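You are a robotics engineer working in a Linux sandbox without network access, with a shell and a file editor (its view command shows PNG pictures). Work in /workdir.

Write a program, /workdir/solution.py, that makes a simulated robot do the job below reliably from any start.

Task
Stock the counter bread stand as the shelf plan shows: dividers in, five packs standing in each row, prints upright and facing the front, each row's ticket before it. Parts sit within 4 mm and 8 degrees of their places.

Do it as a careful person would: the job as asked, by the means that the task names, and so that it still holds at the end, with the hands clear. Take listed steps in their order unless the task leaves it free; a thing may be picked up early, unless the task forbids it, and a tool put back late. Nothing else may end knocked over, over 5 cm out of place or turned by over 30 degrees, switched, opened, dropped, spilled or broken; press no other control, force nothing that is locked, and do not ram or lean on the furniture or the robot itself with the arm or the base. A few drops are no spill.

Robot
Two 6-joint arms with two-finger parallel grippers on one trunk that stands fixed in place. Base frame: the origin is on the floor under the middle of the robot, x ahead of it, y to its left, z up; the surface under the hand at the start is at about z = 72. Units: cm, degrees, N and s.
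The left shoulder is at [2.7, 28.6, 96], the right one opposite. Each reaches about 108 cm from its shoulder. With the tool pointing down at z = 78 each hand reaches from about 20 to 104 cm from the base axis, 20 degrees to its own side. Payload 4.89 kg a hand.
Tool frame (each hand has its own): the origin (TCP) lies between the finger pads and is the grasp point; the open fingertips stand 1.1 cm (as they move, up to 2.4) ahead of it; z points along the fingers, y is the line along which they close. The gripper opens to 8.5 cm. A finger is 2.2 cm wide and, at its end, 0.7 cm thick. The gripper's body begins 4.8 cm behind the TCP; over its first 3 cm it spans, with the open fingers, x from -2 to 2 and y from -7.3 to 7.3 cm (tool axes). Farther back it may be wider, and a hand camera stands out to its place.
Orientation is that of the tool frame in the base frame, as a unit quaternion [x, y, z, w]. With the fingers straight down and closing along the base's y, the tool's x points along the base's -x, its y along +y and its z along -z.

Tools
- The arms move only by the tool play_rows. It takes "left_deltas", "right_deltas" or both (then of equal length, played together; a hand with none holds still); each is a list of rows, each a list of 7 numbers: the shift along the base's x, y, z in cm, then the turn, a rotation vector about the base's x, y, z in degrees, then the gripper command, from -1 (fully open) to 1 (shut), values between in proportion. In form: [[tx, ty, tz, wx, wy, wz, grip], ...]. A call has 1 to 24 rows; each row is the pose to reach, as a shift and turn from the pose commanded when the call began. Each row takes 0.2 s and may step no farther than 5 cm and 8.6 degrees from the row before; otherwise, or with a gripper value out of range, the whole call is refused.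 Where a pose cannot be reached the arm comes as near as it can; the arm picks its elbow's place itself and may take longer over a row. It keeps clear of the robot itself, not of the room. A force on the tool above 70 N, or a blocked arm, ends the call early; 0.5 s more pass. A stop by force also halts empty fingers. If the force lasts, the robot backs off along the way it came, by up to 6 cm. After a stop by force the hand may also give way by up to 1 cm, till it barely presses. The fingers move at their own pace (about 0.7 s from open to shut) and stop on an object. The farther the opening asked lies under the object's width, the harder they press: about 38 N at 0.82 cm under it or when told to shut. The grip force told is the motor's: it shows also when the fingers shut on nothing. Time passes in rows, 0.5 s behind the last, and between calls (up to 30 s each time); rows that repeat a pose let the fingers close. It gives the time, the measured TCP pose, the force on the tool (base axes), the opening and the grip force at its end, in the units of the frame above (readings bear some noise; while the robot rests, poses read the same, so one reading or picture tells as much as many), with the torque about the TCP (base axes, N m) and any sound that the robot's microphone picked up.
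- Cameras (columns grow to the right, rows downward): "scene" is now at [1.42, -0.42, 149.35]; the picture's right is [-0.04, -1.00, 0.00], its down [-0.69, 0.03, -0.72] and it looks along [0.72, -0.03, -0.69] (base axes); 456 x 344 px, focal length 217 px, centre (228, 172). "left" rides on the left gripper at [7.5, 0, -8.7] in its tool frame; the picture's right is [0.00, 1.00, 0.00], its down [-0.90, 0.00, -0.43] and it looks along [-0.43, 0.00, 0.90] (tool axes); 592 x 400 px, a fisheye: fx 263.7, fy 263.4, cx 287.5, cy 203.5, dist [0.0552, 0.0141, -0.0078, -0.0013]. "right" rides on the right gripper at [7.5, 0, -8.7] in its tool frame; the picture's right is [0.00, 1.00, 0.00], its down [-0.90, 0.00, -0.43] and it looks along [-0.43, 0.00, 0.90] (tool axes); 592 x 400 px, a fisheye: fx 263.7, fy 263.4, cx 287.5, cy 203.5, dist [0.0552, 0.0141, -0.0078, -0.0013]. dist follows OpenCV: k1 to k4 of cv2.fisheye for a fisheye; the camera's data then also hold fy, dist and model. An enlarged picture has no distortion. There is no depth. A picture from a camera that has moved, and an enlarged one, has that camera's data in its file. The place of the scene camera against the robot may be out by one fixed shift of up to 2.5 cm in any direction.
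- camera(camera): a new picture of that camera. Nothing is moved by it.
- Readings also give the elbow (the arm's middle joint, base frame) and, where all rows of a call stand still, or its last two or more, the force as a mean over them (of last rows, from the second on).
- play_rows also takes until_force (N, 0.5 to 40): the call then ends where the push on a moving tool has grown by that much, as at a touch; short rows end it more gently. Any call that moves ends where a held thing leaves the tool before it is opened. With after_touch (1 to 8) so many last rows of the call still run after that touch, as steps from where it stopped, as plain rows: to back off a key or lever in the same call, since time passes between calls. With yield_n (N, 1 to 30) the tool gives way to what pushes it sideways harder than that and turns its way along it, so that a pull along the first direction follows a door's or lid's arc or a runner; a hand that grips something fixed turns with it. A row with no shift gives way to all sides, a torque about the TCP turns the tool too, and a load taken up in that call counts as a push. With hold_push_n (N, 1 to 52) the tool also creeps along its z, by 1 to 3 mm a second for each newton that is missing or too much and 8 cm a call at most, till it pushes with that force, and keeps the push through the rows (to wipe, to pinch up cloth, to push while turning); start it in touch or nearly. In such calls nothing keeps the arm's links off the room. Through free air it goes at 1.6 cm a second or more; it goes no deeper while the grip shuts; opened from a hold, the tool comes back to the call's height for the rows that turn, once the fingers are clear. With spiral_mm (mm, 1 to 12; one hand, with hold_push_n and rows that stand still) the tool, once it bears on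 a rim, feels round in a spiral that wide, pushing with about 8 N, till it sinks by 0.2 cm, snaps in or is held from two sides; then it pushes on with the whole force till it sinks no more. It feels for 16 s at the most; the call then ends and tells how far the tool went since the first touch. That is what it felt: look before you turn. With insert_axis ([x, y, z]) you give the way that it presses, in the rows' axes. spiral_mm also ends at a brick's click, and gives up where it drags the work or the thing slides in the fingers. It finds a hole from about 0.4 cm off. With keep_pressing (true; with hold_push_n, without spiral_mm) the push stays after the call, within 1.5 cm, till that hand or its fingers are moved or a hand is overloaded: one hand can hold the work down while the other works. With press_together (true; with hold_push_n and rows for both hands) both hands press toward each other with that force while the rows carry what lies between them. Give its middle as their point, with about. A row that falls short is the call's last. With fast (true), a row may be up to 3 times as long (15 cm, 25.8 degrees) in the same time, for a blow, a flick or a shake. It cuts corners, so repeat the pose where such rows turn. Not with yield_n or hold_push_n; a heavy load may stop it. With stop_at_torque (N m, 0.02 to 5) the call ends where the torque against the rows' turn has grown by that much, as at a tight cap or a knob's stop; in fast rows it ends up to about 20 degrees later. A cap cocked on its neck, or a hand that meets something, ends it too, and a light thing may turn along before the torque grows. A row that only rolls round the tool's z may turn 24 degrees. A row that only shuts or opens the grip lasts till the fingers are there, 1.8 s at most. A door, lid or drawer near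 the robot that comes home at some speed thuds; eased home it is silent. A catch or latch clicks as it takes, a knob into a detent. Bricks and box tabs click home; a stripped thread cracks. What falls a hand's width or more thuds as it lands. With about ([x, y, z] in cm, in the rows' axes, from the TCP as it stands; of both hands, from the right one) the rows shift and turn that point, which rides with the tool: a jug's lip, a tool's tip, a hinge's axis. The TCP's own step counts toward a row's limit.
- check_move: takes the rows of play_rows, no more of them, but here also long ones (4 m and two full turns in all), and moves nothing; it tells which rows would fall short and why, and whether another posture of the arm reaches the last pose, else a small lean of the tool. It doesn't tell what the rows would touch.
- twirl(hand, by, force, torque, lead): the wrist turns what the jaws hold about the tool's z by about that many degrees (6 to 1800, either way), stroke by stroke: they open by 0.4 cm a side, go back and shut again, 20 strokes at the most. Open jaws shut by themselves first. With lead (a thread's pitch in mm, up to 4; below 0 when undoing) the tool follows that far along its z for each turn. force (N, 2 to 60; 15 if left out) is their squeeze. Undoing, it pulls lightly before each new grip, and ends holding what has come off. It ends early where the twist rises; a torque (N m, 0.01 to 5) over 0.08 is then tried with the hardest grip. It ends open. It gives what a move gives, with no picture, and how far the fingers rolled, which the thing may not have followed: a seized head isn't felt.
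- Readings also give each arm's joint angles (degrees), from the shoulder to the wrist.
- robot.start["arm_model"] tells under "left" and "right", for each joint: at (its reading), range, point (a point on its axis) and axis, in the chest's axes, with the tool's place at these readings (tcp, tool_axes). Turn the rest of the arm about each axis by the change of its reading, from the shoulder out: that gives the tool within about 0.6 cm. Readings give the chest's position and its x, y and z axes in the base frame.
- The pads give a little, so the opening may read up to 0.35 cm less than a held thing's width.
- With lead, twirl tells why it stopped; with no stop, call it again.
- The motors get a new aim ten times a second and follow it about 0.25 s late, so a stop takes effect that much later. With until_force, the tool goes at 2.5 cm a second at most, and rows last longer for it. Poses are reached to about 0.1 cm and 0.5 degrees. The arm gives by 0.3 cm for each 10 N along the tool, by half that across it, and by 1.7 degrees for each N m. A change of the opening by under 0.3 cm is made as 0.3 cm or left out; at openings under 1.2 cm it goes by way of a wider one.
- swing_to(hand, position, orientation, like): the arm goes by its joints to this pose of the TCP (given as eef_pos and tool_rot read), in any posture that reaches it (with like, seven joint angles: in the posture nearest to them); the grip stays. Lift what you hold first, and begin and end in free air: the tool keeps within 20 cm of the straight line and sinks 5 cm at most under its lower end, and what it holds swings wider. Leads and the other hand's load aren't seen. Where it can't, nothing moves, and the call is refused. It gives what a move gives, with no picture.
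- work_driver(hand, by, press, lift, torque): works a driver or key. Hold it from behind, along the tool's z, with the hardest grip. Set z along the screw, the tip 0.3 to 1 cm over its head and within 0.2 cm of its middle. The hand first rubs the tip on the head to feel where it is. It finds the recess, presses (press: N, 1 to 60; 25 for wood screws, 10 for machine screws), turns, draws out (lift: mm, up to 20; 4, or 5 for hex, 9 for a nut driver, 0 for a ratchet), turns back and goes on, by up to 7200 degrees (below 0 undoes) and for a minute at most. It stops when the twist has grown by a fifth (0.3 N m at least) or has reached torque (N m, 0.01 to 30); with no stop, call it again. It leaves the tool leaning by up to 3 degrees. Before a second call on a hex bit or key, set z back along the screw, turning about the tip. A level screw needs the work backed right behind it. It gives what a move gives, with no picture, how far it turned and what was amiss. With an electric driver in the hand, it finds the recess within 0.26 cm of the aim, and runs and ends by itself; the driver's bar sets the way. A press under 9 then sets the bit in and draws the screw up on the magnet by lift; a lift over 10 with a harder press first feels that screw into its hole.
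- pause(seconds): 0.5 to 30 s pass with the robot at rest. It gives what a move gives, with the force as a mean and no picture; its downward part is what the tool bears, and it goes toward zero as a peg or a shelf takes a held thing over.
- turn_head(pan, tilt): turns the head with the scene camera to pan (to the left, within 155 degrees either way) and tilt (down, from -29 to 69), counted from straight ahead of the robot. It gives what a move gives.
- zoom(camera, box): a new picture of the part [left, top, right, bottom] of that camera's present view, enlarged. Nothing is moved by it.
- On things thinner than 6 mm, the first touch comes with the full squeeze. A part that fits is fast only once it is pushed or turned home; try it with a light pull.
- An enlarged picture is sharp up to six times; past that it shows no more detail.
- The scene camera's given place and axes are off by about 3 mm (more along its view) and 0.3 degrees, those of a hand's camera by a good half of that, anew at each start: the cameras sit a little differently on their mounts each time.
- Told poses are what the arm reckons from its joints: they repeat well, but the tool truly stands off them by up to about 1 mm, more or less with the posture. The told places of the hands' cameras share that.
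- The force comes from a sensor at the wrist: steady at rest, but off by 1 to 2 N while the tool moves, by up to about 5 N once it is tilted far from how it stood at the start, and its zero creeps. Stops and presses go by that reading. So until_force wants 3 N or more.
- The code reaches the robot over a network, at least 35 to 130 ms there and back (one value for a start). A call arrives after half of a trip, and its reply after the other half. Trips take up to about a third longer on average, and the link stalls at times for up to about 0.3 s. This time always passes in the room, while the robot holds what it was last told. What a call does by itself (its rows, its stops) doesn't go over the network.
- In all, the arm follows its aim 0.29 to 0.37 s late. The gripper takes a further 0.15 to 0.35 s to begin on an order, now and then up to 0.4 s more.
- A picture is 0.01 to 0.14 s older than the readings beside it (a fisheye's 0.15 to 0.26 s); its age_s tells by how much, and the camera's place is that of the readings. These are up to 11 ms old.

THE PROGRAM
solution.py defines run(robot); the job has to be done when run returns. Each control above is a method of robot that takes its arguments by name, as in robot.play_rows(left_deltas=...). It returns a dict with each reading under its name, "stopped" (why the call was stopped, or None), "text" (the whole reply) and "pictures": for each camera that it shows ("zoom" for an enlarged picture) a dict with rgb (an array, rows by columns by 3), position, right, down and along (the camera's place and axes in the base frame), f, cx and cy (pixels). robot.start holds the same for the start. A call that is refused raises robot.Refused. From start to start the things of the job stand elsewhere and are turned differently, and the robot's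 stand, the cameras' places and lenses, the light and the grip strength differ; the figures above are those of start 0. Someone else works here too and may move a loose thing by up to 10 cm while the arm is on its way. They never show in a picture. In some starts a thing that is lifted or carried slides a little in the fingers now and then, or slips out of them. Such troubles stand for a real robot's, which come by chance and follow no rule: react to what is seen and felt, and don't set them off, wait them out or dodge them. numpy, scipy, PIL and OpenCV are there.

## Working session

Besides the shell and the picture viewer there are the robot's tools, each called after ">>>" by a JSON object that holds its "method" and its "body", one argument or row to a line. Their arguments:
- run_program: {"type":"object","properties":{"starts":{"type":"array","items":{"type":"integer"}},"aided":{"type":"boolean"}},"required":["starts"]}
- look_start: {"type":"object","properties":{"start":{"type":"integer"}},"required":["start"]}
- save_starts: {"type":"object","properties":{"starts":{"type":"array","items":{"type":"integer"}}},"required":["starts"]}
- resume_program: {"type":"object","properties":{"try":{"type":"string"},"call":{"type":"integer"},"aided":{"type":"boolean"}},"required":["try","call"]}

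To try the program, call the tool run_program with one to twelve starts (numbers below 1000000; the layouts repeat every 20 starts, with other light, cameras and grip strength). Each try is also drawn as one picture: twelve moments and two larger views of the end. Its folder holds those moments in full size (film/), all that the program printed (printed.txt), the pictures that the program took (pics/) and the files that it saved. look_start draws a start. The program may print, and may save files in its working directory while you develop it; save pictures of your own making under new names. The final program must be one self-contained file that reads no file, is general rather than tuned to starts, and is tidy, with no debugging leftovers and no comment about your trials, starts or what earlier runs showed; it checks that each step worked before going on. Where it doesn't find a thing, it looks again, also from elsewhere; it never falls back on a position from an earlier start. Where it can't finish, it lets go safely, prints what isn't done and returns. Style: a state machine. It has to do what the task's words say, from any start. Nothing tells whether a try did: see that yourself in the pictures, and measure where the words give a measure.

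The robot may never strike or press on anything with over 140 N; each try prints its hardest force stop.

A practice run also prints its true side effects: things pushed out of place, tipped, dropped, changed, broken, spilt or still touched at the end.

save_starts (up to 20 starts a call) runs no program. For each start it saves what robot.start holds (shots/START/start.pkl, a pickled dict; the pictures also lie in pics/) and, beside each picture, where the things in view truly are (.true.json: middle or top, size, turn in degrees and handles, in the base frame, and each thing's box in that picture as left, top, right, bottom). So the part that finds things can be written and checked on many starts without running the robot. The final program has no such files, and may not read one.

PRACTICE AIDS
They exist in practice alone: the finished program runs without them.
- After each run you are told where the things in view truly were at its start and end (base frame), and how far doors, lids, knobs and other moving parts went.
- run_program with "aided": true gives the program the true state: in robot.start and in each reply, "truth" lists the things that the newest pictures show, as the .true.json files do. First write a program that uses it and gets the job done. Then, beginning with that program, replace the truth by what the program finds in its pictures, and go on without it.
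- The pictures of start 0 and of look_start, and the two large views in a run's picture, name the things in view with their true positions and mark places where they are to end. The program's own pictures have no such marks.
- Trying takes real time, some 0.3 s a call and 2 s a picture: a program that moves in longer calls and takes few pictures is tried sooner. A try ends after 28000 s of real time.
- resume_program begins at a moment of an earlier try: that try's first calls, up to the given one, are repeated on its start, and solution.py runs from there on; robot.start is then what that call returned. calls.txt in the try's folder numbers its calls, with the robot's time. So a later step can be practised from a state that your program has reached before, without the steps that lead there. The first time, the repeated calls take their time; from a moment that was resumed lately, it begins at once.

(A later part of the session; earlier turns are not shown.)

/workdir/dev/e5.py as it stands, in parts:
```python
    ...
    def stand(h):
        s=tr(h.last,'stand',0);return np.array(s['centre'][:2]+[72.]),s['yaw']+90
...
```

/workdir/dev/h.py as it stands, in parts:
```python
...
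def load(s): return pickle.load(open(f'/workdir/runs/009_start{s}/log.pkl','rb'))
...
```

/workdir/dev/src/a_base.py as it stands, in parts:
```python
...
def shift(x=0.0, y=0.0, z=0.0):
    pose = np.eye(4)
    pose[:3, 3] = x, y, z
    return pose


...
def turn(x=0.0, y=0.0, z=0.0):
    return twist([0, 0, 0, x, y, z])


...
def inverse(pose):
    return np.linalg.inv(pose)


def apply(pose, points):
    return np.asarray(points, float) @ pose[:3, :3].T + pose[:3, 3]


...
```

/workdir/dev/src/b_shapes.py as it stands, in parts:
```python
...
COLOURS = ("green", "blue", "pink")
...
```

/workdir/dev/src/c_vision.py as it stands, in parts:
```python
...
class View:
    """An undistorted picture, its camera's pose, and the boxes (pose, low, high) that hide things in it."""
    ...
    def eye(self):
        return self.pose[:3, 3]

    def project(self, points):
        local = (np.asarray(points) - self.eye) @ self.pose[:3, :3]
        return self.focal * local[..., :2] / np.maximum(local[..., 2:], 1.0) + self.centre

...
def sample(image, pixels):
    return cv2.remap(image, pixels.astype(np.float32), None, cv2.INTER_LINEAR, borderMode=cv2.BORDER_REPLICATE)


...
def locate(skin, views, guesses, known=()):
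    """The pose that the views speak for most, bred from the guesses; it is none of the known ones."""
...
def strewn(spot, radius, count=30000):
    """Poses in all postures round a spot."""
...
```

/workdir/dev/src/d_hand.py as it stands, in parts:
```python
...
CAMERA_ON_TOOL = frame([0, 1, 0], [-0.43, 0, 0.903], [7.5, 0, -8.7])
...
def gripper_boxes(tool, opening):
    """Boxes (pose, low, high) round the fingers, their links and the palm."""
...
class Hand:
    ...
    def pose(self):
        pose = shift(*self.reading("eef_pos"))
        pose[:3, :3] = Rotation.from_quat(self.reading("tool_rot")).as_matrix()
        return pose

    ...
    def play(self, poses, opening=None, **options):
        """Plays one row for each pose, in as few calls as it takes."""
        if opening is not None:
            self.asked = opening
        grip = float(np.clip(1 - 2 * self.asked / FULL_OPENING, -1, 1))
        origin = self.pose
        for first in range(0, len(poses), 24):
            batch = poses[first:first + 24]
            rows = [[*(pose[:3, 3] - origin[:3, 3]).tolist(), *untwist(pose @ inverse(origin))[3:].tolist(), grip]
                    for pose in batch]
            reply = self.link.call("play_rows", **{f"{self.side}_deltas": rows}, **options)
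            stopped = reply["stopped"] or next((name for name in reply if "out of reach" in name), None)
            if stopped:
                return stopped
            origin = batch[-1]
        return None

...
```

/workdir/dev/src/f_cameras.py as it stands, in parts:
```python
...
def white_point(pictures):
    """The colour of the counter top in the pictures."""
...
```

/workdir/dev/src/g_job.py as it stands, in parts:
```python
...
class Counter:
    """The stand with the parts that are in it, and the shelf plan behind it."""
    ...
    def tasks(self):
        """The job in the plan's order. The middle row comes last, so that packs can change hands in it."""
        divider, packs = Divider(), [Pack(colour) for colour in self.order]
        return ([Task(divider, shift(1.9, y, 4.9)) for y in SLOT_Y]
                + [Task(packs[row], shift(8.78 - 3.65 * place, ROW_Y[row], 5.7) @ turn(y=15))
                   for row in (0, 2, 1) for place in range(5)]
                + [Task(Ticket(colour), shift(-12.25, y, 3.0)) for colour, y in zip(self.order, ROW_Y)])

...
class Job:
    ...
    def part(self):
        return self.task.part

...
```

>>> {"method": "run_program", "body": {
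  "starts": [96,97,98,99,100,101,102,105,127,130,133,143]
}}

```text
start 96: the program ran to its end; ended at 1080 s after 476 calls; force stops 0; side effects: none; picture: runs/047_start96/film.png
truly, at the start (base frame, cm): counter bread stand middle [76.9, -0.8, 76.0], turned -92.0 degrees; row divider middle [71.7, -39.3, 75.3], turned -84.0 degrees; row divider middle [72.1, -42.9, 75.3], turned -84.0 degrees; fresh soft roll pack middle [63.1, -28.7, 75.7], turned -90.0 degrees; fresh soft roll pack middle [68.2, -28.7, 75.7], turned -90.0 degrees; fresh soft roll pack middle [73.4, -28.7, 75.7], turned -90.0 degrees; fresh soft roll pack middle [78.7, -28.7, 75.7], turned -90.0 degrees; fresh soft roll pack middle [83.8, -28.7, 75.7], turned -91.0 degrees; soft roll ticket middle [91.8, -42.9, 75.0], turned -101.0 degrees; fresh milk roll pack middle [64.7, 42.6, 75.7], turned -78.0 degrees; fresh milk roll pack middle [69.8, 43.7, 75.7], turned -78.0 degrees; fresh milk roll pack middle [74.8, 44.8, 75.7], turned -78.0 degrees; fresh milk roll pack middle [79.9, 45.9, 75.7], turned -78.0 degrees; fresh milk roll pack middle [84.9, 47.0, 75.7], turned -79.0 degrees; milk roll ticket middle [94.8, -28.0, 75.0], turned -101.0 degrees; fresh bean roll pack middle [67.3, 30.4, 75.7], turned -78.0 degrees
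truly, at the end (base frame, cm): counter bread stand middle [76.9, -0.8, 76.0], turned -92.0 degrees; row divider middle [79.0, 5.4, 76.9], turned -92.0 degrees; row divider middle [78.6, -7.2, 76.9], turned -92.0 degrees; fresh soft roll pack middle [86.0, 11.5, 77.7], turned -92.0 degrees; fresh soft roll pack middle [82.4, 11.6, 77.7], turned -91.0 degrees; fresh soft roll pack middle [78.9, 11.6, 77.7], turned -91.0 degrees; fresh soft roll pack middle [75.3, 11.9, 77.7], turned -91.0 degrees; fresh soft roll pack middle [71.7, 12.0, 77.7], turned -92.0 degrees; soft roll ticket middle [65.1, 12.2, 75.0], turned -92.0 degrees; fresh milk roll pack middle [85.6, -1.2, 77.7], turned -93.0 degrees; fresh milk roll pack middle [82.0, -0.9, 77.7], turned -91.0 degrees; fresh milk roll pack middle [78.4, -0.8, 77.7], turned -91.0 degrees; fresh milk roll pack middle [74.9, -0.7, 77.7], turned -91.0 degrees; fresh milk roll pack middle [71.2, -0.5, 77.7], turned -91.0 degrees; milk roll ticket middle [64.7, -0.4, 75.0], turned -92.0 degrees; fresh bean roll pack middle [85.1, -13.6, 77.7], turned -92.0 degrees
The stand is stocked.

start 97: the program ran to its end; ended at 1126 s after 493 calls; force stops 0; side effects: none; picture: runs/047_start97/film.png
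truly, at the start (base frame, cm): counter bread stand middle [81.2, 2.2, 76.0], turned -91.0 degrees; row divider middle [74.1, -42.1, 75.3], turned -102.0 degrees; row divider middle [73.4, -45.7, 75.3], turned -102.0 degrees; fresh soft roll pack middle [65.0, -28.9, 75.7], turned -86.0 degrees; fresh soft roll pack middle [70.1, -28.5, 75.7], turned -86.0 degrees; fresh soft roll pack middle [75.3, -28.0, 75.7], turned -86.0 degrees; fresh soft roll pack middle [80.5, -27.6, 75.7], turned -86.0 degrees; fresh soft roll pack middle [85.6, -27.2, 75.7], turned -86.0 degrees; soft roll ticket middle [102.0, -37.9, 75.0], turned -75.0 degrees; fresh milk roll pack middle [63.9, 42.5, 75.7], turned -90.0 degrees; fresh milk roll pack middle [69.1, 42.5, 75.7], turned -91.0 degrees; fresh milk roll pack middle [74.3, 42.4, 75.7], turned -90.0 degrees; fresh milk roll pack middle [79.5, 42.4, 75.7], turned -90.0 degrees; fresh milk roll pack middle [84.6, 42.4, 75.7], turned -91.0 degrees; milk roll ticket middle [98.0, -23.2, 75.0], turned -75.0 degrees; fresh bean roll pack middle [63.9, 30.0, 75.7], turned -90.0 degrees
truly, at the end (base frame, cm): counter bread stand middle [81.2, 2.2, 76.0], turned -91.0 degrees; row divider middle [83.2, 8.5, 76.9], turned -90.0 degrees; row divider middle [83.0, -4.1, 76.9], turned -90.0 degrees; fresh soft roll pack middle [90.0, 14.8, 77.7], turned -90.0 degrees; fresh soft roll pack middle [86.4, 14.8, 77.7], turned -89.0 degrees; fresh soft roll pack middle [82.8, 14.9, 77.7], turned -90.0 degrees; fresh soft roll pack middle [79.2, 14.9, 77.7], turned -90.0 degrees; fresh soft roll pack middle [75.6, 14.9, 77.7], turned -90.0 degrees; soft roll ticket middle [69.0, 14.9, 75.0], turned -91.0 degrees; fresh milk roll pack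 middle [89.9, 2.1, 77.7], turned -91.0 degrees; fresh milk roll pack middle [86.3, 2.2, 77.7], turned -90.0 degrees; fresh milk roll pack middle [82.7, 2.3, 77.7], turned -89.0 degrees; fresh milk roll pack middle [79.1, 2.3, 77.7], turned -88.0 degrees; fresh milk roll pack middle [75.5, 2.3, 77.7], turned -88.0 degrees; milk roll ticket middle [68.9, 2.3, 75.0], turned -91.0 degrees; fresh bean roll pack middle [89.8, -10.4, 77.7], turned -90.0 degrees
The stand is stocked.

start 98: the program ran to its end; ended at 1097 s after 483 calls; force stops 0; side effects: none; picture: runs/047_start98/film.png
truly, at the start (base frame, cm): counter bread stand middle [76.9, -10.0, 76.0], turned -86.0 degrees; row divider middle [71.0, -53.1, 75.3], turned -69.0 degrees; row divider middle [72.3, -56.5, 75.3], turned -69.0 degrees; fresh soft roll pack middle [61.9, -40.4, 75.7], turned -85.0 degrees; fresh soft roll pack middle [67.1, -39.9, 75.7], turned -85.0 degrees; fresh soft roll pack middle [72.3, -39.4, 75.7], turned -85.0 degrees; fresh soft roll pack middle [77.5, -38.9, 75.7], turned -85.0 degrees; fresh soft roll pack middle [82.5, -38.4, 75.7], turned -86.0 degrees; soft roll ticket middle [94.8, -54.5, 75.0], turned -71.0 degrees; fresh milk roll pack middle [68.9, 33.2, 75.7], turned -71.0 degrees; fresh milk roll pack middle [73.8, 35.0, 75.7], turned -71.0 degrees; fresh milk roll pack middle [78.7, 36.7, 75.7], turned -71.0 degrees; fresh milk roll pack middle [83.6, 38.4, 75.7], turned -71.0 degrees; fresh milk roll pack middle [88.4, 40.1, 75.7], turned -71.0 degrees; milk roll ticket middle [89.9, -40.1, 75.0], turned -71.0 degrees; fresh bean roll pack middle [73.0, 21.4, 75.7], turned -71.0 degrees
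truly, at the end (base frame, cm): counter bread stand middle [76.9, -10.0, 76.0], turned -86.0 degrees; row divider middle [78.3, -3.5, 76.9], turned -86.0 degrees; row divider middle [79.3, -16.1, 76.9], turned -86.0 degrees; fresh soft roll pack middle [84.6, 3.2, 77.7], turned -86.0 degrees; fresh soft roll pack middle [81.1, 3.0, 77.7], turned -85.0 degrees; fresh soft roll pack middle [77.5, 2.6, 77.7], turned -85.0 degrees; fresh soft roll pack middle [73.9, 2.5, 77.7], turned -85.0 degrees; fresh soft roll pack middle [70.3, 2.2, 77.7], turned -85.0 degrees; soft roll ticket middle [63.7, 1.7, 75.0], turned -86.0 degrees; fresh milk roll pack middle [85.6, -9.3, 77.7], turned -85.0 degrees; fresh milk roll pack middle [82.0, -9.6, 77.7], turned -84.0 degrees; fresh milk roll pack middle [78.4, -9.8, 77.7], turned -84.0 degrees; fresh milk roll pack middle [74.8, -10.1, 77.7], turned -85.0 degrees; fresh milk roll pack middle [71.2, -10.3, 77.7], turned -83.0 degrees; milk roll ticket middle [64.7, -10.9, 75.0], turned -85.0 degrees; fresh bean roll pack middle [86.6, -21.7, 77.7], turned -86.0 degrees
The stand is stocked.

start 99: the program ran to its end; ended at 1107 s after 495 calls; force stops 0; side effects: none; picture: runs/047_start99/film.png
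truly, at the start (base frame, cm): counter bread stand middle [73.7, -8.9, 76.0], turned -87.0 degrees; row divider middle [75.4, -52.1, 75.3], turned -117.0 degrees; row divider middle [73.7, -55.3, 75.3], turned -117.0 degrees; fresh soft roll pack middle [64.9, -38.3, 75.7], turned -86.0 degrees; fresh soft roll pack middle [70.0, -38.0, 75.7], turned -86.0 degrees; fresh soft roll pack middle [75.2, -37.6, 75.7], turned -86.0 degrees; fresh soft roll pack middle [80.4, -37.2, 75.7], turned -86.0 degrees; fresh soft roll pack middle [85.5, -36.8, 75.7], turned -87.0 degrees; soft roll ticket middle [95.5, -50.6, 75.0], turned -103.0 degrees; fresh milk roll pack middle [67.8, 33.7, 75.7], turned -88.0 degrees; fresh milk roll pack middle [73.0, 34.0, 75.7], turned -88.0 degrees; fresh milk roll pack middle [78.2, 34.2, 75.7], turned -88.0 degrees; fresh milk roll pack middle [83.4, 34.5, 75.7], turned -88.0 degrees; fresh milk roll pack middle [88.5, 34.7, 75.7], turned -88.0 degrees; milk roll ticket middle [99.0, -35.8, 75.0], turned -103.0 degrees; fresh bean roll pack middle [68.4, 21.2, 75.7], turned -88.0 degrees
truly, at the end (base frame, cm): counter bread stand middle [73.7, -8.9, 76.0], turned -87.0 degrees; row divider middle [75.3, -2.5, 76.9], turned -87.0 degrees; row divider middle [75.9, -15.1, 76.9], turned -87.0 degrees; fresh soft roll pack middle [81.8, 4.1, 77.7], turned -88.0 degrees; fresh soft roll pack middle [78.2, 3.8, 77.7], turned -87.0 degrees; fresh soft roll pack middle [74.7, 3.7, 77.7], turned -87.0 degrees; fresh soft roll pack middle [71.1, 3.5, 77.7], turned -86.0 degrees; fresh soft roll pack middle [67.5, 3.4, 77.7], turned -86.0 degrees; soft roll ticket middle [60.9, 3.1, 75.0], turned -88.0 degrees; fresh milk roll pack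 middle [82.4, -8.4, 77.7], turned -88.0 degrees; fresh milk roll pack middle [78.8, -8.6, 77.7], turned -86.0 degrees; fresh milk roll pack middle [75.2, -8.8, 77.7], turned -86.0 degrees; fresh milk roll pack middle [71.6, -9.0, 77.7], turned -86.0 degrees; fresh milk roll pack middle [68.0, -9.1, 77.7], turned -86.0 degrees; milk roll ticket middle [61.5, -9.5, 75.0], turned -88.0 degrees; fresh bean roll pack middle [83.0, -21.1, 77.7], turned -88.0 degrees
The stand is stocked.

start 100: the program ran to its end; ended at 1183 s after 510 calls; force stops 0; side effects: none; picture: runs/047_start100/film.png
truly, at the start (base frame, cm): counter bread stand middle [76.9, -5.4, 76.0], turned -95.0 degrees; row divider middle [80.9, -47.7, 75.3], turned -74.0 degrees; row divider middle [81.9, -51.1, 75.3], turned -74.0 degrees; fresh soft roll pack middle [68.1, -35.3, 75.7], turned -86.0 degrees; fresh soft roll pack middle [73.3, -34.9, 75.7], turned -86.0 degrees; fresh soft roll pack middle [78.5, -34.4, 75.7], turned -86.0 degrees; fresh soft roll pack middle [83.7, -34.0, 75.7], turned -86.0 degrees; fresh soft roll pack middle [88.8, -33.6, 75.7], turned -86.0 degrees; soft roll ticket middle [98.6, -41.4, 75.0], turned -122.0 degrees; fresh milk roll pack middle [69.3, 40.8, 75.7], turned -88.0 degrees; fresh milk roll pack middle [74.5, 41.0, 75.7], turned -88.0 degrees; fresh milk roll pack middle [79.6, 41.3, 75.7], turned -88.0 degrees; fresh milk roll pack middle [84.8, 41.5, 75.7], turned -88.0 degrees; fresh milk roll pack middle [89.9, 41.8, 75.7], turned -88.0 degrees; milk roll ticket middle [106.7, -28.5, 75.0], turned -122.0 degrees; fresh bean roll pack middle [69.8, 28.3, 75.7], turned -88.0 degrees
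truly, at the end (base frame, cm): counter bread stand middle [76.9, -5.4, 76.0], turned -95.0 degrees; row divider middle [78.3, -11.9, 76.9], turned -95.0 degrees; row divider middle [79.4, 0.7, 76.9], turned -95.0 degrees; fresh soft roll pack middle [86.7, 6.4, 77.7], turned -95.0 degrees; fresh soft roll pack middle [83.1, 6.6, 77.7], turned -94.0 degrees; fresh soft roll pack middle [79.5, 6.9, 77.7], turned -94.0 degrees; fresh soft roll pack middle [75.9, 7.2, 77.7], turned -94.0 degrees; fresh soft roll pack middle [72.3, 7.7, 77.7], turned -94.0 degrees; soft roll ticket middle [65.8, 8.1, 75.0], turned -95.0 degrees; fresh milk roll pack middle [85.6, -6.2, 77.7], turned -94.0 degrees; fresh milk roll pack middle [82.0, -5.8, 77.7], turned -95.0 degrees; fresh milk roll pack middle [78.4, -5.6, 77.7], turned -94.0 degrees; fresh milk roll pack middle [74.9, -5.3, 77.7], turned -95.0 degrees; fresh milk roll pack middle [71.3, -5.0, 77.7], turned -94.0 degrees; milk roll ticket middle [64.8, -4.4, 75.0], turned -95.0 degrees; fresh bean roll pack middle [84.6, -18.5, 77.7], turned -95.0 degrees
The stand is stocked.

start 101: the program ran to its end; ended at 1209 s after 539 calls; force stops 0; side effects: none; picture: runs/047_start101/film.png
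truly, at the start (base frame, cm): counter bread stand middle [83.8, -2.9, 76.0], turned -90.0 degrees; row divider middle [74.5, -49.7, 75.3], turned -102.0 degrees; row divider middle [73.7, -53.3, 75.3], turned -102.0 degrees; fresh soft roll pack middle [62.1, -34.8, 75.7], turned -94.0 degrees; fresh soft roll pack middle [67.3, -35.1, 75.7], turned -94.0 degrees; fresh soft roll pack middle [72.4, -35.4, 75.7], turned -94.0 degrees; fresh soft roll pack middle [77.6, -35.7, 75.7], turned -94.0 degrees; fresh soft roll pack middle [82.7, -36.0, 75.7], turned -94.0 degrees; soft roll ticket middle [96.5, -42.3, 75.0], turned -108.0 degrees; fresh milk roll pack middle [65.0, 38.3, 75.7], turned -76.0 degrees; fresh milk roll pack middle [70.0, 39.5, 75.7], turned -76.0 degrees; fresh milk roll pack middle [75.0, 40.8, 75.7], turned -76.0 degrees; fresh milk roll pack middle [80.1, 42.1, 75.7], turned -76.0 degrees; fresh milk roll pack middle [85.1, 43.3, 75.7], turned -77.0 degrees; milk roll ticket middle [101.2, -27.9, 75.0], turned -108.0 degrees; fresh bean roll pack middle [68.0, 26.1, 75.7], turned -76.0 degrees
truly, at the end (base frame, cm): counter bread stand middle [83.8, -2.9, 76.0], turned -90.0 degrees; row divider middle [85.7, 3.5, 76.9], turned -90.0 degrees; row divider middle [85.7, -9.2, 76.9], turned -90.0 degrees; fresh soft roll pack middle [92.5, 9.7, 77.7], turned -90.0 degrees; fresh soft roll pack middle [88.9, 9.8, 77.7], turned -90.0 degrees; fresh soft roll pack middle [85.3, 9.8, 77.7], turned -89.0 degrees; fresh soft roll pack middle [81.6, 9.7, 77.7], turned -89.0 degrees; fresh soft roll pack middle [78.0, 9.7, 77.7], turned -89.0 degrees; soft roll ticket middle [71.5, 9.8, 75.0], turned -90.0 degrees; fresh milk roll pack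 middle [92.5, -2.8, 77.7], turned -90.0 degrees; fresh milk roll pack middle [88.9, -2.9, 77.7], turned -89.0 degrees; fresh milk roll pack middle [85.3, -2.9, 77.7], turned -89.0 degrees; fresh milk roll pack middle [81.7, -3.0, 77.7], turned -89.0 degrees; fresh milk roll pack middle [78.1, -2.7, 77.7], turned -89.0 degrees; milk roll ticket middle [71.5, -2.9, 75.0], turned -90.0 degrees; fresh bean roll pack middle [92.5, -15.4, 77.7], turned -90.0 degrees
The stand is stocked.

start 102: the program ran to its end; ended at 1104 s after 470 calls; force stops 0; side effects: none; picture: runs/047_start102/film.png
truly, at the start (base frame, cm): counter bread stand middle [71.9, 0.8, 76.0], turned -93.0 degrees; row divider middle [71.8, -44.5, 75.3], turned -78.0 degrees; row divider middle [72.5, -48.0, 75.3], turned -78.0 degrees; fresh soft roll pack middle [59.1, -28.6, 75.7], turned -96.0 degrees; fresh soft roll pack middle [64.3, -29.1, 75.7], turned -95.0 degrees; fresh soft roll pack middle [69.5, -29.5, 75.7], turned -95.0 degrees; fresh soft roll pack middle [74.6, -30.0, 75.7], turned -96.0 degrees; fresh soft roll pack middle [79.7, -30.4, 75.7], turned -96.0 degrees; soft roll ticket middle [89.2, -46.0, 75.0], turned -92.0 degrees; fresh milk roll pack middle [73.2, 46.4, 75.7], turned -102.0 degrees; fresh milk roll pack middle [78.3, 45.4, 75.7], turned -102.0 degrees; fresh milk roll pack middle [83.4, 44.3, 75.7], turned -102.0 degrees; fresh milk roll pack middle [88.5, 43.3, 75.7], turned -102.0 degrees; fresh milk roll pack middle [93.5, 42.3, 75.7], turned -103.0 degrees; milk roll ticket middle [89.7, -30.8, 75.0], turned -92.0 degrees; fresh bean roll pack middle [70.7, 34.2, 75.7], turned -102.0 degrees
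truly, at the end (base frame, cm): counter bread stand middle [71.9, 0.8, 76.0], turned -93.0 degrees; row divider middle [74.1, 6.9, 76.9], turned -93.0 degrees; row divider middle [73.4, -5.6, 76.9], turned -93.0 degrees; fresh soft roll pack middle [81.3, 12.8, 77.7], turned -93.0 degrees; fresh soft roll pack middle [77.7, 13.0, 77.7], turned -93.0 degrees; fresh soft roll pack middle [74.1, 13.2, 77.7], turned -92.0 degrees; fresh soft roll pack middle [70.5, 13.3, 77.7], turned -92.0 degrees; fresh soft roll pack middle [66.9, 13.5, 77.7], turned -92.0 degrees; soft roll ticket middle [60.3, 14.0, 75.0], turned -93.0 degrees; fresh milk roll pack middle [80.5, 0.3, 77.7], turned -92.0 degrees; fresh milk roll pack middle [76.9, 0.4, 77.7], turned -92.0 degrees; fresh milk roll pack middle [73.3, 0.7, 77.7], turned -92.0 degrees; fresh milk roll pack middle [69.7, 0.8, 77.7], turned -91.0 degrees; fresh milk roll pack middle [66.1, 1.1, 77.7], turned -91.0 degrees; milk roll ticket middle [59.6, 1.4, 75.0], turned -93.0 degrees; fresh bean roll pack middle [79.9, -12.4, 77.7], turned -93.0 degrees
The stand is stocked.

start 105: the program ran to its end; ended at 1102 s after 480 calls; force stops 0; side effects: none; picture: runs/047_start105/film.png
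truly, at the start (base frame, cm): counter bread stand middle [69.8, -15.9, 76.0], turned -89.0 degrees; row divider middle [68.3, -59.9, 75.3], turned -97.0 degrees; row divider middle [67.8, -63.5, 75.3], turned -97.0 degrees; fresh soft roll pack middle [57.2, -45.4, 75.7], turned -89.0 degrees; fresh soft roll pack middle [62.4, -45.4, 75.7], turned -89.0 degrees; fresh soft roll pack middle [67.6, -45.3, 75.7], turned -89.0 degrees; fresh soft roll pack middle [72.8, -45.2, 75.7], turned -89.0 degrees; fresh soft roll pack middle [77.9, -45.1, 75.7], turned -90.0 degrees; soft roll ticket middle [91.4, -56.2, 75.0], turned -117.0 degrees; fresh milk roll pack middle [58.0, 26.0, 75.7], turned -67.0 degrees; fresh milk roll pack middle [62.8, 28.0, 75.7], turned -67.0 degrees; fresh milk roll pack middle [67.6, 30.1, 75.7], turned -67.0 degrees; fresh milk roll pack middle [72.3, 32.1, 75.7], turned -67.0 degrees; fresh milk roll pack middle [77.0, 34.1, 75.7], turned -68.0 degrees; milk roll ticket middle [98.4, -42.7, 75.0], turned -117.0 degrees; fresh bean roll pack middle [62.9, 14.5, 75.7], turned -67.0 degrees
truly, at the end (base frame, cm): counter bread stand middle [69.8, -15.9, 76.0], turned -89.0 degrees; row divider middle [71.6, -9.6, 76.9], turned -89.0 degrees; row divider middle [71.8, -22.2, 76.9], turned -89.0 degrees; fresh soft roll pack middle [78.3, -3.1, 77.7], turned -90.0 degrees; fresh soft roll pack middle [74.6, -3.3, 77.7], turned -88.0 degrees; fresh soft roll pack middle [71.0, -3.4, 77.7], turned -88.0 degrees; fresh soft roll pack middle [67.5, -3.4, 77.7], turned -88.0 degrees; fresh soft roll pack middle [63.9, -3.5, 77.7], turned -88.0 degrees; soft roll ticket middle [57.4, -3.5, 75.0], turned -90.0 degrees; fresh milk roll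 pack middle [78.5, -15.6, 77.7], turned -89.0 degrees; fresh milk roll pack middle [74.9, -15.9, 77.7], turned -89.0 degrees; fresh milk roll pack middle [71.3, -15.9, 77.7], turned -89.0 degrees; fresh milk roll pack middle [67.7, -16.0, 77.7], turned -88.0 degrees; fresh milk roll pack middle [64.1, -16.0, 77.7], turned -87.0 degrees; milk roll ticket middle [57.5, -16.1, 75.0], turned -89.0 degrees; fresh bean roll pack middle [78.7, -28.3, 77.7], turned -90.0 degrees
The stand is stocked.

start 127: the program ran to its end; ended at 1571 s after 676 calls; force stops 0; side effects: none; picture: runs/047_start127/film.png
truly, at the start (base frame, cm): counter bread stand middle [70.8, -8.8, 76.0], turned -93.0 degrees; row divider middle [68.4, -53.5, 75.3], turned -70.0 degrees; row divider middle [69.6, -56.9, 75.3], turned -70.0 degrees; fresh soft roll pack middle [59.9, -40.7, 75.7], turned -88.0 degrees; fresh soft roll pack middle [65.1, -40.4, 75.7], turned -87.0 degrees; fresh soft roll pack middle [70.3, -40.1, 75.7], turned -87.0 degrees; fresh soft roll pack middle [75.5, -39.9, 75.7], turned -88.0 degrees; fresh soft roll pack middle [80.6, -39.6, 75.7], turned -88.0 degrees; soft roll ticket middle [88.4, -49.8, 75.0], turned -86.0 degrees; fresh milk roll pack middle [64.6, 37.5, 75.7], turned -98.0 degrees; fresh milk roll pack middle [69.7, 36.8, 75.7], turned -98.0 degrees; fresh milk roll pack middle [74.9, 36.1, 75.7], turned -98.0 degrees; fresh milk roll pack middle [80.0, 35.4, 75.7], turned -98.0 degrees; fresh milk roll pack middle [85.1, 34.8, 75.7], turned -99.0 degrees; milk roll ticket middle [87.3, -34.6, 75.0], turned -86.0 degrees; fresh bean roll pack middle [62.9, 25.1, 75.7], turned -98.0 degrees
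truly, at the end (base frame, cm): counter bread stand middle [70.8, -8.8, 76.0], turned -93.0 degrees; row divider middle [73.1, -2.6, 76.9], turned -93.0 degrees; row divider middle [72.3, -15.2, 76.9], turned -93.0 degrees; fresh soft roll pack middle [80.2, 3.2, 77.7], turned -93.0 degrees; fresh soft roll pack middle [76.6, 3.3, 77.7], turned -92.0 degrees; fresh soft roll pack middle [73.0, 3.6, 77.7], turned -92.0 degrees; fresh soft roll pack middle [69.4, 3.9, 77.7], turned -92.0 degrees; fresh soft roll pack middle [65.8, 4.1, 77.7], turned -91.0 degrees; soft roll ticket middle [73.3, -31.0, 72.2], turned -90.0 degrees; fresh milk roll pack middle [79.5, -9.2, 77.7], turned -93.0 degrees; fresh milk roll pack middle [75.9, -9.0, 77.7], turned -91.0 degrees; fresh milk roll pack middle [72.3, -8.9, 77.7], turned -91.0 degrees; fresh milk roll pack middle [68.7, -8.7, 77.7], turned -92.0 degrees; fresh milk roll pack middle [65.1, -8.4, 77.7], turned -92.0 degrees; milk roll ticket middle [58.5, -8.1, 75.0], turned -93.0 degrees; fresh bean roll pack middle [78.7, -21.9, 77.7], turned -93.0 degrees
Trouble: a green ticket is not to be found.
Not done: green ticket.

start 130: the program ran to its end; ended at 1109 s after 477 calls; force stops 0; side effects: none; picture: runs/047_start130/film.png
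truly, at the start (base frame, cm): counter bread stand middle [70.7, -14.0, 76.0], turned -96.0 degrees; row divider middle [66.7, -53.9, 75.3], turned -89.0 degrees; row divider middle [66.7, -57.5, 75.3], turned -89.0 degrees; fresh soft roll pack middle [53.5, -43.8, 75.7], turned -90.0 degrees; fresh soft roll pack middle [58.7, -43.8, 75.7], turned -90.0 degrees; fresh soft roll pack middle [63.9, -43.8, 75.7], turned -90.0 degrees; fresh soft roll pack middle [69.1, -43.8, 75.7], turned -90.0 degrees; fresh soft roll pack middle [74.2, -43.8, 75.7], turned -91.0 degrees; soft roll ticket middle [81.4, -58.9, 75.0], turned -93.0 degrees; fresh milk roll pack middle [60.1, 27.3, 75.7], turned -72.0 degrees; fresh milk roll pack middle [65.1, 28.9, 75.7], turned -72.0 degrees; fresh milk roll pack middle [70.0, 30.5, 75.7], turned -72.0 degrees; fresh milk roll pack middle [74.9, 32.1, 75.7], turned -72.0 degrees; fresh milk roll pack middle [79.8, 33.7, 75.7], turned -73.0 degrees; milk roll ticket middle [82.1, -43.7, 75.0], turned -93.0 degrees; fresh bean roll pack middle [64.0, 15.4, 75.7], turned -72.0 degrees
truly, at the end (base frame, cm): counter bread stand middle [70.7, -14.0, 76.0], turned -96.0 degrees; row divider middle [73.2, -8.0, 76.9], turned -96.0 degrees; row divider middle [71.9, -20.4, 76.9], turned -96.0 degrees; fresh soft roll pack middle [80.7, -2.4, 77.7], turned -97.0 degrees; fresh soft roll pack middle [77.1, -2.1, 77.7], turned -96.0 degrees; fresh soft roll pack middle [73.6, -1.7, 77.7], turned -96.0 degrees; fresh soft roll pack middle [70.0, -1.3, 77.7], turned -95.0 degrees; fresh soft roll pack middle [66.4, -0.9, 77.7], turned -95.0 degrees; soft roll ticket middle [59.8, -0.1, 75.0], turned -97.0 degrees; fresh milk roll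 pack middle [79.3, -14.9, 77.7], turned -97.0 degrees; fresh milk roll pack middle [75.7, -14.6, 77.7], turned -95.0 degrees; fresh milk roll pack middle [72.1, -14.1, 77.7], turned -95.0 degrees; fresh milk roll pack middle [68.5, -13.8, 77.7], turned -95.0 degrees; fresh milk roll pack middle [64.9, -13.3, 77.7], turned -94.0 degrees; milk roll ticket middle [58.5, -12.6, 75.0], turned -96.0 degrees; fresh bean roll pack middle [78.0, -27.5, 77.7], turned -97.0 degrees
The stand is stocked.

start 133: the program ran to its end; ended at 1136 s after 497 calls; force stops 0; side effects: none; picture: runs/047_start133/film.png
truly, at the start (base frame, cm): counter bread stand middle [73.4, 1.9, 76.0], turned -87.0 degrees; row divider middle [64.6, -39.7, 75.3], turned -93.0 degrees; row divider middle [64.4, -43.3, 75.3], turned -93.0 degrees; fresh soft roll pack middle [54.2, -29.6, 75.7], turned -86.0 degrees; fresh soft roll pack middle [59.4, -29.2, 75.7], turned -86.0 degrees; fresh soft roll pack middle [64.6, -28.8, 75.7], turned -86.0 degrees; fresh soft roll pack middle [69.8, -28.4, 75.7], turned -86.0 degrees; fresh soft roll pack middle [74.9, -27.9, 75.7], turned -86.0 degrees; soft roll ticket middle [83.7, -45.1, 75.0], turned -98.0 degrees; fresh milk roll pack middle [61.1, 46.8, 75.7], turned -94.0 degrees; fresh milk roll pack middle [66.3, 46.5, 75.7], turned -94.0 degrees; fresh milk roll pack middle [71.5, 46.2, 75.7], turned -94.0 degrees; fresh milk roll pack middle [76.7, 45.9, 75.7], turned -94.0 degrees; fresh milk roll pack middle [81.8, 45.6, 75.7], turned -94.0 degrees; milk roll ticket middle [85.8, -30.1, 75.0], turned -98.0 degrees; fresh bean roll pack middle [60.4, 34.3, 75.7], turned -94.0 degrees
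truly, at the end (base frame, cm): counter bread stand middle [73.4, 1.9, 76.0], turned -87.0 degrees; row divider middle [74.9, 8.3, 76.9], turned -87.0 degrees; row divider middle [75.6, -4.3, 76.9], turned -86.0 degrees; fresh soft roll pack middle [81.3, 15.1, 77.7], turned -86.0 degrees; fresh soft roll pack middle [77.7, 14.8, 77.7], turned -86.0 degrees; fresh soft roll pack middle [74.1, 14.5, 77.7], turned -86.0 degrees; fresh soft roll pack middle [70.5, 14.3, 77.7], turned -86.0 degrees; fresh soft roll pack middle [66.9, 14.1, 77.7], turned -86.0 degrees; soft roll ticket middle [60.4, 13.8, 75.0], turned -86.0 degrees; fresh milk roll pack middle [82.0, 2.5, 77.7], turned -88.0 degrees; fresh milk roll pack middle [78.3, 2.2, 77.7], turned -85.0 degrees; fresh milk roll pack middle [74.8, 1.8, 77.7], turned -85.0 degrees; fresh milk roll pack middle [71.2, 1.6, 77.7], turned -86.0 degrees; fresh milk roll pack middle [67.6, 1.6, 77.7], turned -85.0 degrees; milk roll ticket middle [61.2, 1.2, 75.0], turned -87.0 degrees; fresh bean roll pack middle [82.8, -10.2, 77.7], turned -87.0 degrees
The stand is stocked.

start 143: the program ran to its end; ended at 1542 s after 650 calls; force stops 0; side effects: none; picture: runs/047_start143/film.png
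truly, at the start (base frame, cm): counter bread stand middle [82.2, 1.1, 76.0], turned 170.0 degrees; row divider middle [79.6, -39.9, 75.3], turned -81.0 degrees; row divider middle [80.1, -43.4, 75.3], turned -81.0 degrees; fresh soft roll pack middle [67.1, -25.4, 75.7], turned -87.0 degrees; fresh soft roll pack middle [72.3, -25.1, 75.7], turned -87.0 degrees; fresh soft roll pack middle [77.4, -24.8, 75.7], turned -87.0 degrees; fresh soft roll pack middle [82.6, -24.4, 75.7], turned -87.0 degrees; fresh soft roll pack middle [87.7, -24.1, 75.7], turned -87.0 degrees; soft roll ticket middle [98.0, -35.5, 75.0], turned -123.0 degrees; fresh milk roll pack middle [73.0, 43.0, 75.7], turned -91.0 degrees; fresh milk roll pack middle [78.2, 42.9, 75.7], turned -92.0 degrees; fresh milk roll pack middle [83.4, 42.8, 75.7], turned -91.0 degrees; fresh milk roll pack middle [88.6, 42.7, 75.7], turned -91.0 degrees; fresh milk roll pack middle [93.7, 42.6, 75.7], turned -92.0 degrees; milk roll ticket middle [106.3, -22.7, 75.0], turned -123.0 degrees; fresh bean roll pack middle [72.7, 30.5, 75.7], turned -91.0 degrees
truly, at the end (base frame, cm): counter bread stand middle [82.2, 1.1, 76.0], turned 170.0 degrees; row divider middle [88.1, -1.9, 76.9], turned -10.0 degrees; row divider middle [75.7, 0.3, 76.9], turned 170.0 degrees; fresh soft roll pack middle [93.3, -9.7, 77.7], turned 170.0 degrees; fresh soft roll pack middle [93.8, -6.1, 77.7], turned 170.0 degrees; fresh soft roll pack middle [94.5, -2.6, 77.7], turned 170.0 degrees; fresh soft roll pack middle [95.2, 0.9, 77.7], turned 170.0 degrees; fresh soft roll pack middle [95.6, 4.5, 77.7], turned 170.0 degrees; soft roll ticket middle [96.7, 11.0, 75.0], turned 170.0 degrees; fresh milk roll pack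 middle [80.9, -7.5, 77.7], turned 171.0 degrees; fresh milk roll pack middle [81.4, -3.9, 77.7], turned 171.0 degrees; fresh milk roll pack middle [82.0, -0.3, 77.7], turned 172.0 degrees; fresh milk roll pack middle [82.7, 3.2, 77.7], turned 171.0 degrees; fresh milk roll pack middle [83.3, 6.8, 77.7], turned 172.0 degrees; milk roll ticket middle [84.3, 13.2, 75.0], turned 170.0 degrees; fresh bean roll pack middle [68.5, -5.4, 77.7], turned 170.0 degrees
The stand is stocked.
```

```bash
cd /workdir/dev
cd /workdir/runs/047_start127 && python -c "
import cv2,numpy as np,json,glob
fs=sorted(glob.glob('pics/*_zoom.json'),key=lambda f:int(f.split('/')[-1].split('_')[0]))
P=np.array([73.3,-31,72.2]);ims=[]
sc=[f for f in sorted(glob.glob('pics/*_scene.png'))];print(sc)
n0=int(sc[-1].split('/')[-1][:3])-22
for f in fs:
    n=int(f.split('/')[-1].split('_')[0])
    if n<n0: continue
    j=json.load(open(f));d=P-j['position'];z=d@j['along'];u=j['cx']+j['f']*(d@j['right'])/z;v=j['cy']+j['f']*(d@j['down'])/z
    im=cv2.imread(f.replace('json','png'));h,w=im.shape[:2]
    if z>0 and 0<u<w and 0<v<h:
        r=int(9*j['f']/z);c=cv2.resize(cv2.getRectSubPix(im,(2*r,2*r),(u,v)),(150,150));cv2.putText(c,str(n),(2,12),0,.45,(0,255,255),1);ims.append(c)
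print(len(ims));ims=ims[:32];ims+=[0*ims[0]]*(-len(ims)%8)
cv2.imwrite('/tmp/m.png',np.vstack([np.hstack(ims[i:i+8]) for i in range(0,len(ims),8)]))
"
```

```text
['pics/000_scene.png', 'pics/015_scene.png', 'pics/527_scene.png']
66
```

View /tmp/m.png

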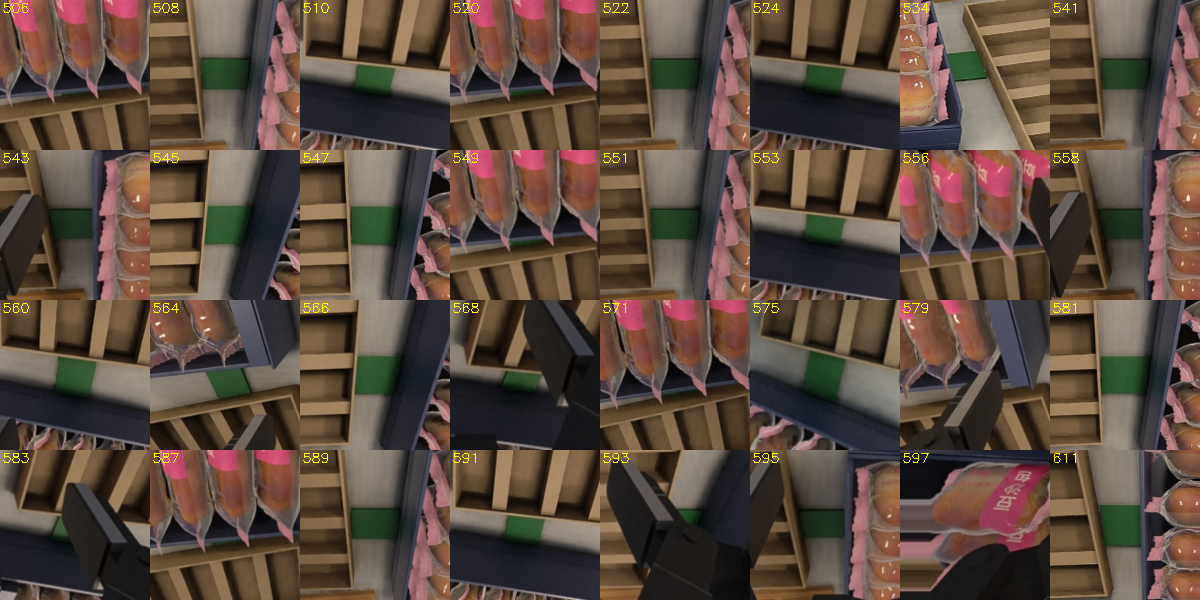

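```bash
cd /workdir/dev && sed -n 50,200p h.py | cut -c1-220; cat > t90.py <<'E'
exec(open('/workdir/dev/h.py').read())
import json
def pic(run,n):
    f=f'/workdir/runs/{run}/pics/{n:03d}_zoom';j=json.load(open(f+'.json'));j['rgb']=cv2.imread(f+'.png')[:,:,::-1];return j
run='047_start127'
white=white_point([pic(run,n) for n in(9,12,14)])
C=Counter();C.stand=shift(70.8,-8.8,72)@turn(z=-3.2);C.order=list(COLOURS);T=C.tasks();C.placed=T[:17];part=T[17].part
known=[(p.skin,C.stand@s) for p,s in C.placed]
def view(n):
    p=pic(run,n);v=View(p,white,np.eye(4));tool=v.pose@inverse(CAMERA_ON_TOOL);v.screens=gripper_boxes(tool,8.5);return v
if __name__=='__main__':
  for ns in[(506,508,510),(520,522,524),(564,566,568)]:
    V=[view(n) for n in ns]
    for v in V:
        c=sample(v.colour,v.project(np.array([[73.3,-31,72.4]]))[None])[0,0];t=np.log(c+.05);print('  tone',np.array([t[0]-t[1],t[1]-t[2],t[1]]),end='')
    spot=np.mean([apply(v.pose@turn(x=-13),(0,0,28)) for v in V],0)
    f=locate(part.skin,V,strewn(spot,12),known);print('\n',ns,spot,f.share,f.pose[:3,3],f.pose[:3,0])
E
python t90.py; awk '{print $1,$2,$4}' ../runs/047_start127/calls.txt | sed -n '440,475p' | sed 's/play_rows/p/;s/zoom/Z/;s/camera/CAM/' | tr '\n' ';'
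```

```text
PADSCR=[(turn(z=a),(-3,4.85,-2.3),(3,9,0.85)) for a in (0,180)]
def padcal(L,idx,side):
    w=wp(L[idx[1]]);comp=dict(L[idx[0]]);comp['rgb']=np.max([L[i]['rgb'] for i in idx],0)
    v=View(comp,w,np.eye(4));m=twist(np.mean([untwist(inverse(L[i]['hands'][side][0])@View(L[i],w,np.eye(4)).pose) for i in idx],0));v.pose=m
    v.screens=[(turn(z=a),(-3,4.85,-5),(3,9,0.85)) for a in (0,180)]+[(np.eye(4),(-1.3,-9,-2.7),(0,9,-2.3))]
    f=fit([OPEN_PADS],[v],np.eye(4),[.2,.2,.2,.2,.2,.2],reaches=(16,8,5,3))
    return w,inverse(m)@inverse(f.pose)@m
def calviews(s):
    L=load(s);C={'left':padcal(L,(6,7,8),'left'),'right':padcal(L,(12,13,14),'right'),'scene':(wp(L[4]),np.eye(4))}
    for p in L: p['view']=View(p,*C[p['cam']],gripper_boxes(*p['hands'][p['cam']]) if p['cam']!='scene' else ())
    return L
def modelfit(build,x0,sig,obs,rounds=4,reaches=(8,5,3)):
    """obs: (view, guess, spread, screens)"""
    x=np.array(x0,float);n=len(x)
    for rd in range(rounds):
        sh=build(x);D=[build(x+0.01*e) for e in np.eye(n)]
        A=np.diag(1/np.array(sig)**2);b=(x-x0)/np.array(sig)**2;out=[];rms=[]
        for v,G,sp,scr in obs:
            f=fit(sh,[v],G,sp,scr,reaches);out.append(f);J=[];R=[];piv=levelled(G);rest=inverse(piv)@G;off=untwist(inverse(piv)@f.pose@inverse(rest))
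            for k,s in enumerate(sh):
                o=Outline(s,f.pose,v,4,scr)
                if not len(o.points): continue
                d=s.ends-s.starts;t=np.clip(((o.points[:,None]-s.starts)*d).sum(2)/((d*d).sum(1)+1e-12),0,1)
                e=np.linalg.norm(s.starts+t[...,None]*d-o.points[:,None],axis=2).argmin(1);t=t[np.arange(len(e)),e][:,None]
                r=o.misses(f.pose);cols=[(o.misses(piv@twist(off+0.01*a)@rest)-r)/.01 for a in np.eye(6)]
                for dd in D:
                    o.points=dd[k].starts[e]*(1-t)+dd[k].ends[e]*t;cols.append((o.misses(f.pose)-r)/.01)
                J.append(np.column_stack(cols));R.append(r)
            if not J: continue
            J=np.vstack(J);R=np.concatenate(R);W=J.T/(1+R**2)/4;H=W@J;g=W@R;sp=np.maximum(sp,1e-3)
            H[:6,:6]+=np.diag(sp**-2.);g[:6]+=off/sp**2;K=H[6:,:6]@np.linalg.inv(H[:6,:6])
            A+=H[6:,6:]-K@H[:6,6:];b+=g[6:]-K@g[:6];rms.append(np.median(abs(R)))
        x-=np.linalg.solve(A,b);print(rd,x,'med',np.mean(rms).round(2),'share',np.mean([f.share for f in out]).round(2))
    print('sd',np.sqrt(np.diag(np.linalg.inv(A))))
    return x,out
def scenecal(L):
    T=truth(L[6],'stand')[0];S=fit([STAND,SLOTS],[L[i]['view'] for i in (6,7,8,12,13,14)],T,[.5,.5,0,0,0,1]).pose
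    V=[L[i]['view'] for i in range(1,6)]
    f=fit([STAND],V,slide(STAND,V[0],S,4).pose,[1.5,1.5,1.5,0,0,.3],reaches=(16,10,5,3))
    for i in range(6): L[i]['view'].pose=S@inverse(f.pose)@L[i]['view'].pose
    return S,f
def mosaic(L):
    ref=L[4]['view'];v=View(L[4],np.ones(3),np.eye(4));v.pose=ref.pose;v.centre=ref.centre+[450,220];v.size=np.array([1400,620])
    g=np.stack(np.meshgrid(np.arange(1400),np.arange(620)),-1);v.colour=np.zeros((620,1400,3),np.float32)
    for i in (0,1,2,5,3,4):
        u=L[i]['view'];q=(g-v.centre)/v.focal*u.focal+u.centre;ok=np.all((q>1)&(q<u.size-2),-1);v.colour[ok]=sample(u.colour,q)[ok]
    return v
class Run:
    def __init__(s,name):
        s.ev=pickle.load(open(glob.glob(f'/workdir/runs/{name}/log.pkl')[0],'rb'));s.v=[e for e in s.ev if e[0]=='view'];s.calls={e[1]:e[3] for e in s.ev if e[0]=='call'}
    def view(s,i):
        _,p,w,c,scr,tr,tool,stand,state=s.v[i];p=dict(p,rgb=cv2.imdecode(p['rgb'],1)[:,:,::-1])
        v=View(p,w,c,scr);v.truth={'truth':tr};v.tool=tool;v.stand=stand;v.state=state;return v
    def notes(s,i):
        k=[j for j,e in enumerate(s.ev) if e is s.v[i]][0];o=[]
        for e in s.ev[k+1:]:
            if e[0]=='view': break
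            if e[0]=='note': o.append(e[1:])
        return o
NAMES={'green':'soft roll pack','blue':'milk roll pack','pink':'bean roll pack'}
def packviews():
    "(tag, view, colour, true loose packs)"
    for r in ('015_start12','015_start1','015_start8','013_start7'):
        R=Run(r);first=None;done=collections.Counter()
        for i,e in enumerate(R.v):
            n=[x[1] for k in (i,i+1) if k<len(R.v) for x in R.notes(k) if x[0]=='part']
            if e[8] in('find','approach') and e[1]['f']<500 and (n and 'pack' in n[0][0] or r=='015_start1' and 90<i<97):
                v=R.view(i);c=n[0][0].split()[0] if n else 'blue';T=[t for t in truth(v.truth,NAMES[c]) if t[2,3]<76.5]
                if n and n[0][2][2,3]>76.5: continue
                if c=='pink':
                    if T: first=T[0]
                    if first is None: continue
                    T=[shift(*(5.17*k*levelled(first)[:3,0]))@first for k in range(5)];k=min(range(5),key=lambda k:apart(T[k],n[0][2])[0]);T=T[k:]
                if T: yield (r,i,e[8]),v,c,T
  tone [ 0.01 -0.19 -2.14]  tone [-0.62  0.45 -0.69]  tone [-0.56  0.47 -0.49]
 (506, 508, 510) [ 73.49 -31.05  73.75] 8.897572420243078 [ 73.22 -31.18  72.13] [-0.01  0.02  1.  ]
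  tone [-0.01 -0.21 -2.11]  tone [-0.59  0.44 -0.78]  tone [-0.61  0.49 -0.58]
 (520, 522, 524) [ 71.97 -31.32  74.09] 6.201082345342265 [ 86.67 -34.6   74.85] [ 0.99  0.12 -0.09]
  tone [-0.46  0.36 -0.56]  tone [-0.62  0.48 -0.51]  tone [-0.43  0.37 -0.55]
 (564, 566, 568) [ 87.16 -39.94  74.97] 21.264249141622326 [ 73.71 -31.47  72.64] [-0.2   0.07  0.98]
440 982.5 Z;441 992.1 p;442 993.9 p;443 995.8 p;444 1001.4 p;445 1006.9 p;446 1009.6 p;447 1014.2 p;448 1016.5 p;449 1019.3 p;450 1019.3 Z;451 1023.9 p;452 1024.0 Z;453 1028.5 p;454 1028.6 Z;455 1035.2 p;456 1037.0 p;457 1042.5 p;458 1045.1 p;459 1046.6 p;460 1048.0 p;461 1050.1 p;462 1055.7 p;463 1057.8 p;464 1057.8 Z;465 1062.4 p;466 1062.5 Z;467 1067.0 p;468 1067.1 Z;469 1074.0 p;470 1074.0 CAM;471 1074.1 Z;472 1074.2 Z;473 1074.2 Z;474 1074.3 Z;475 1074.4 Z;
```

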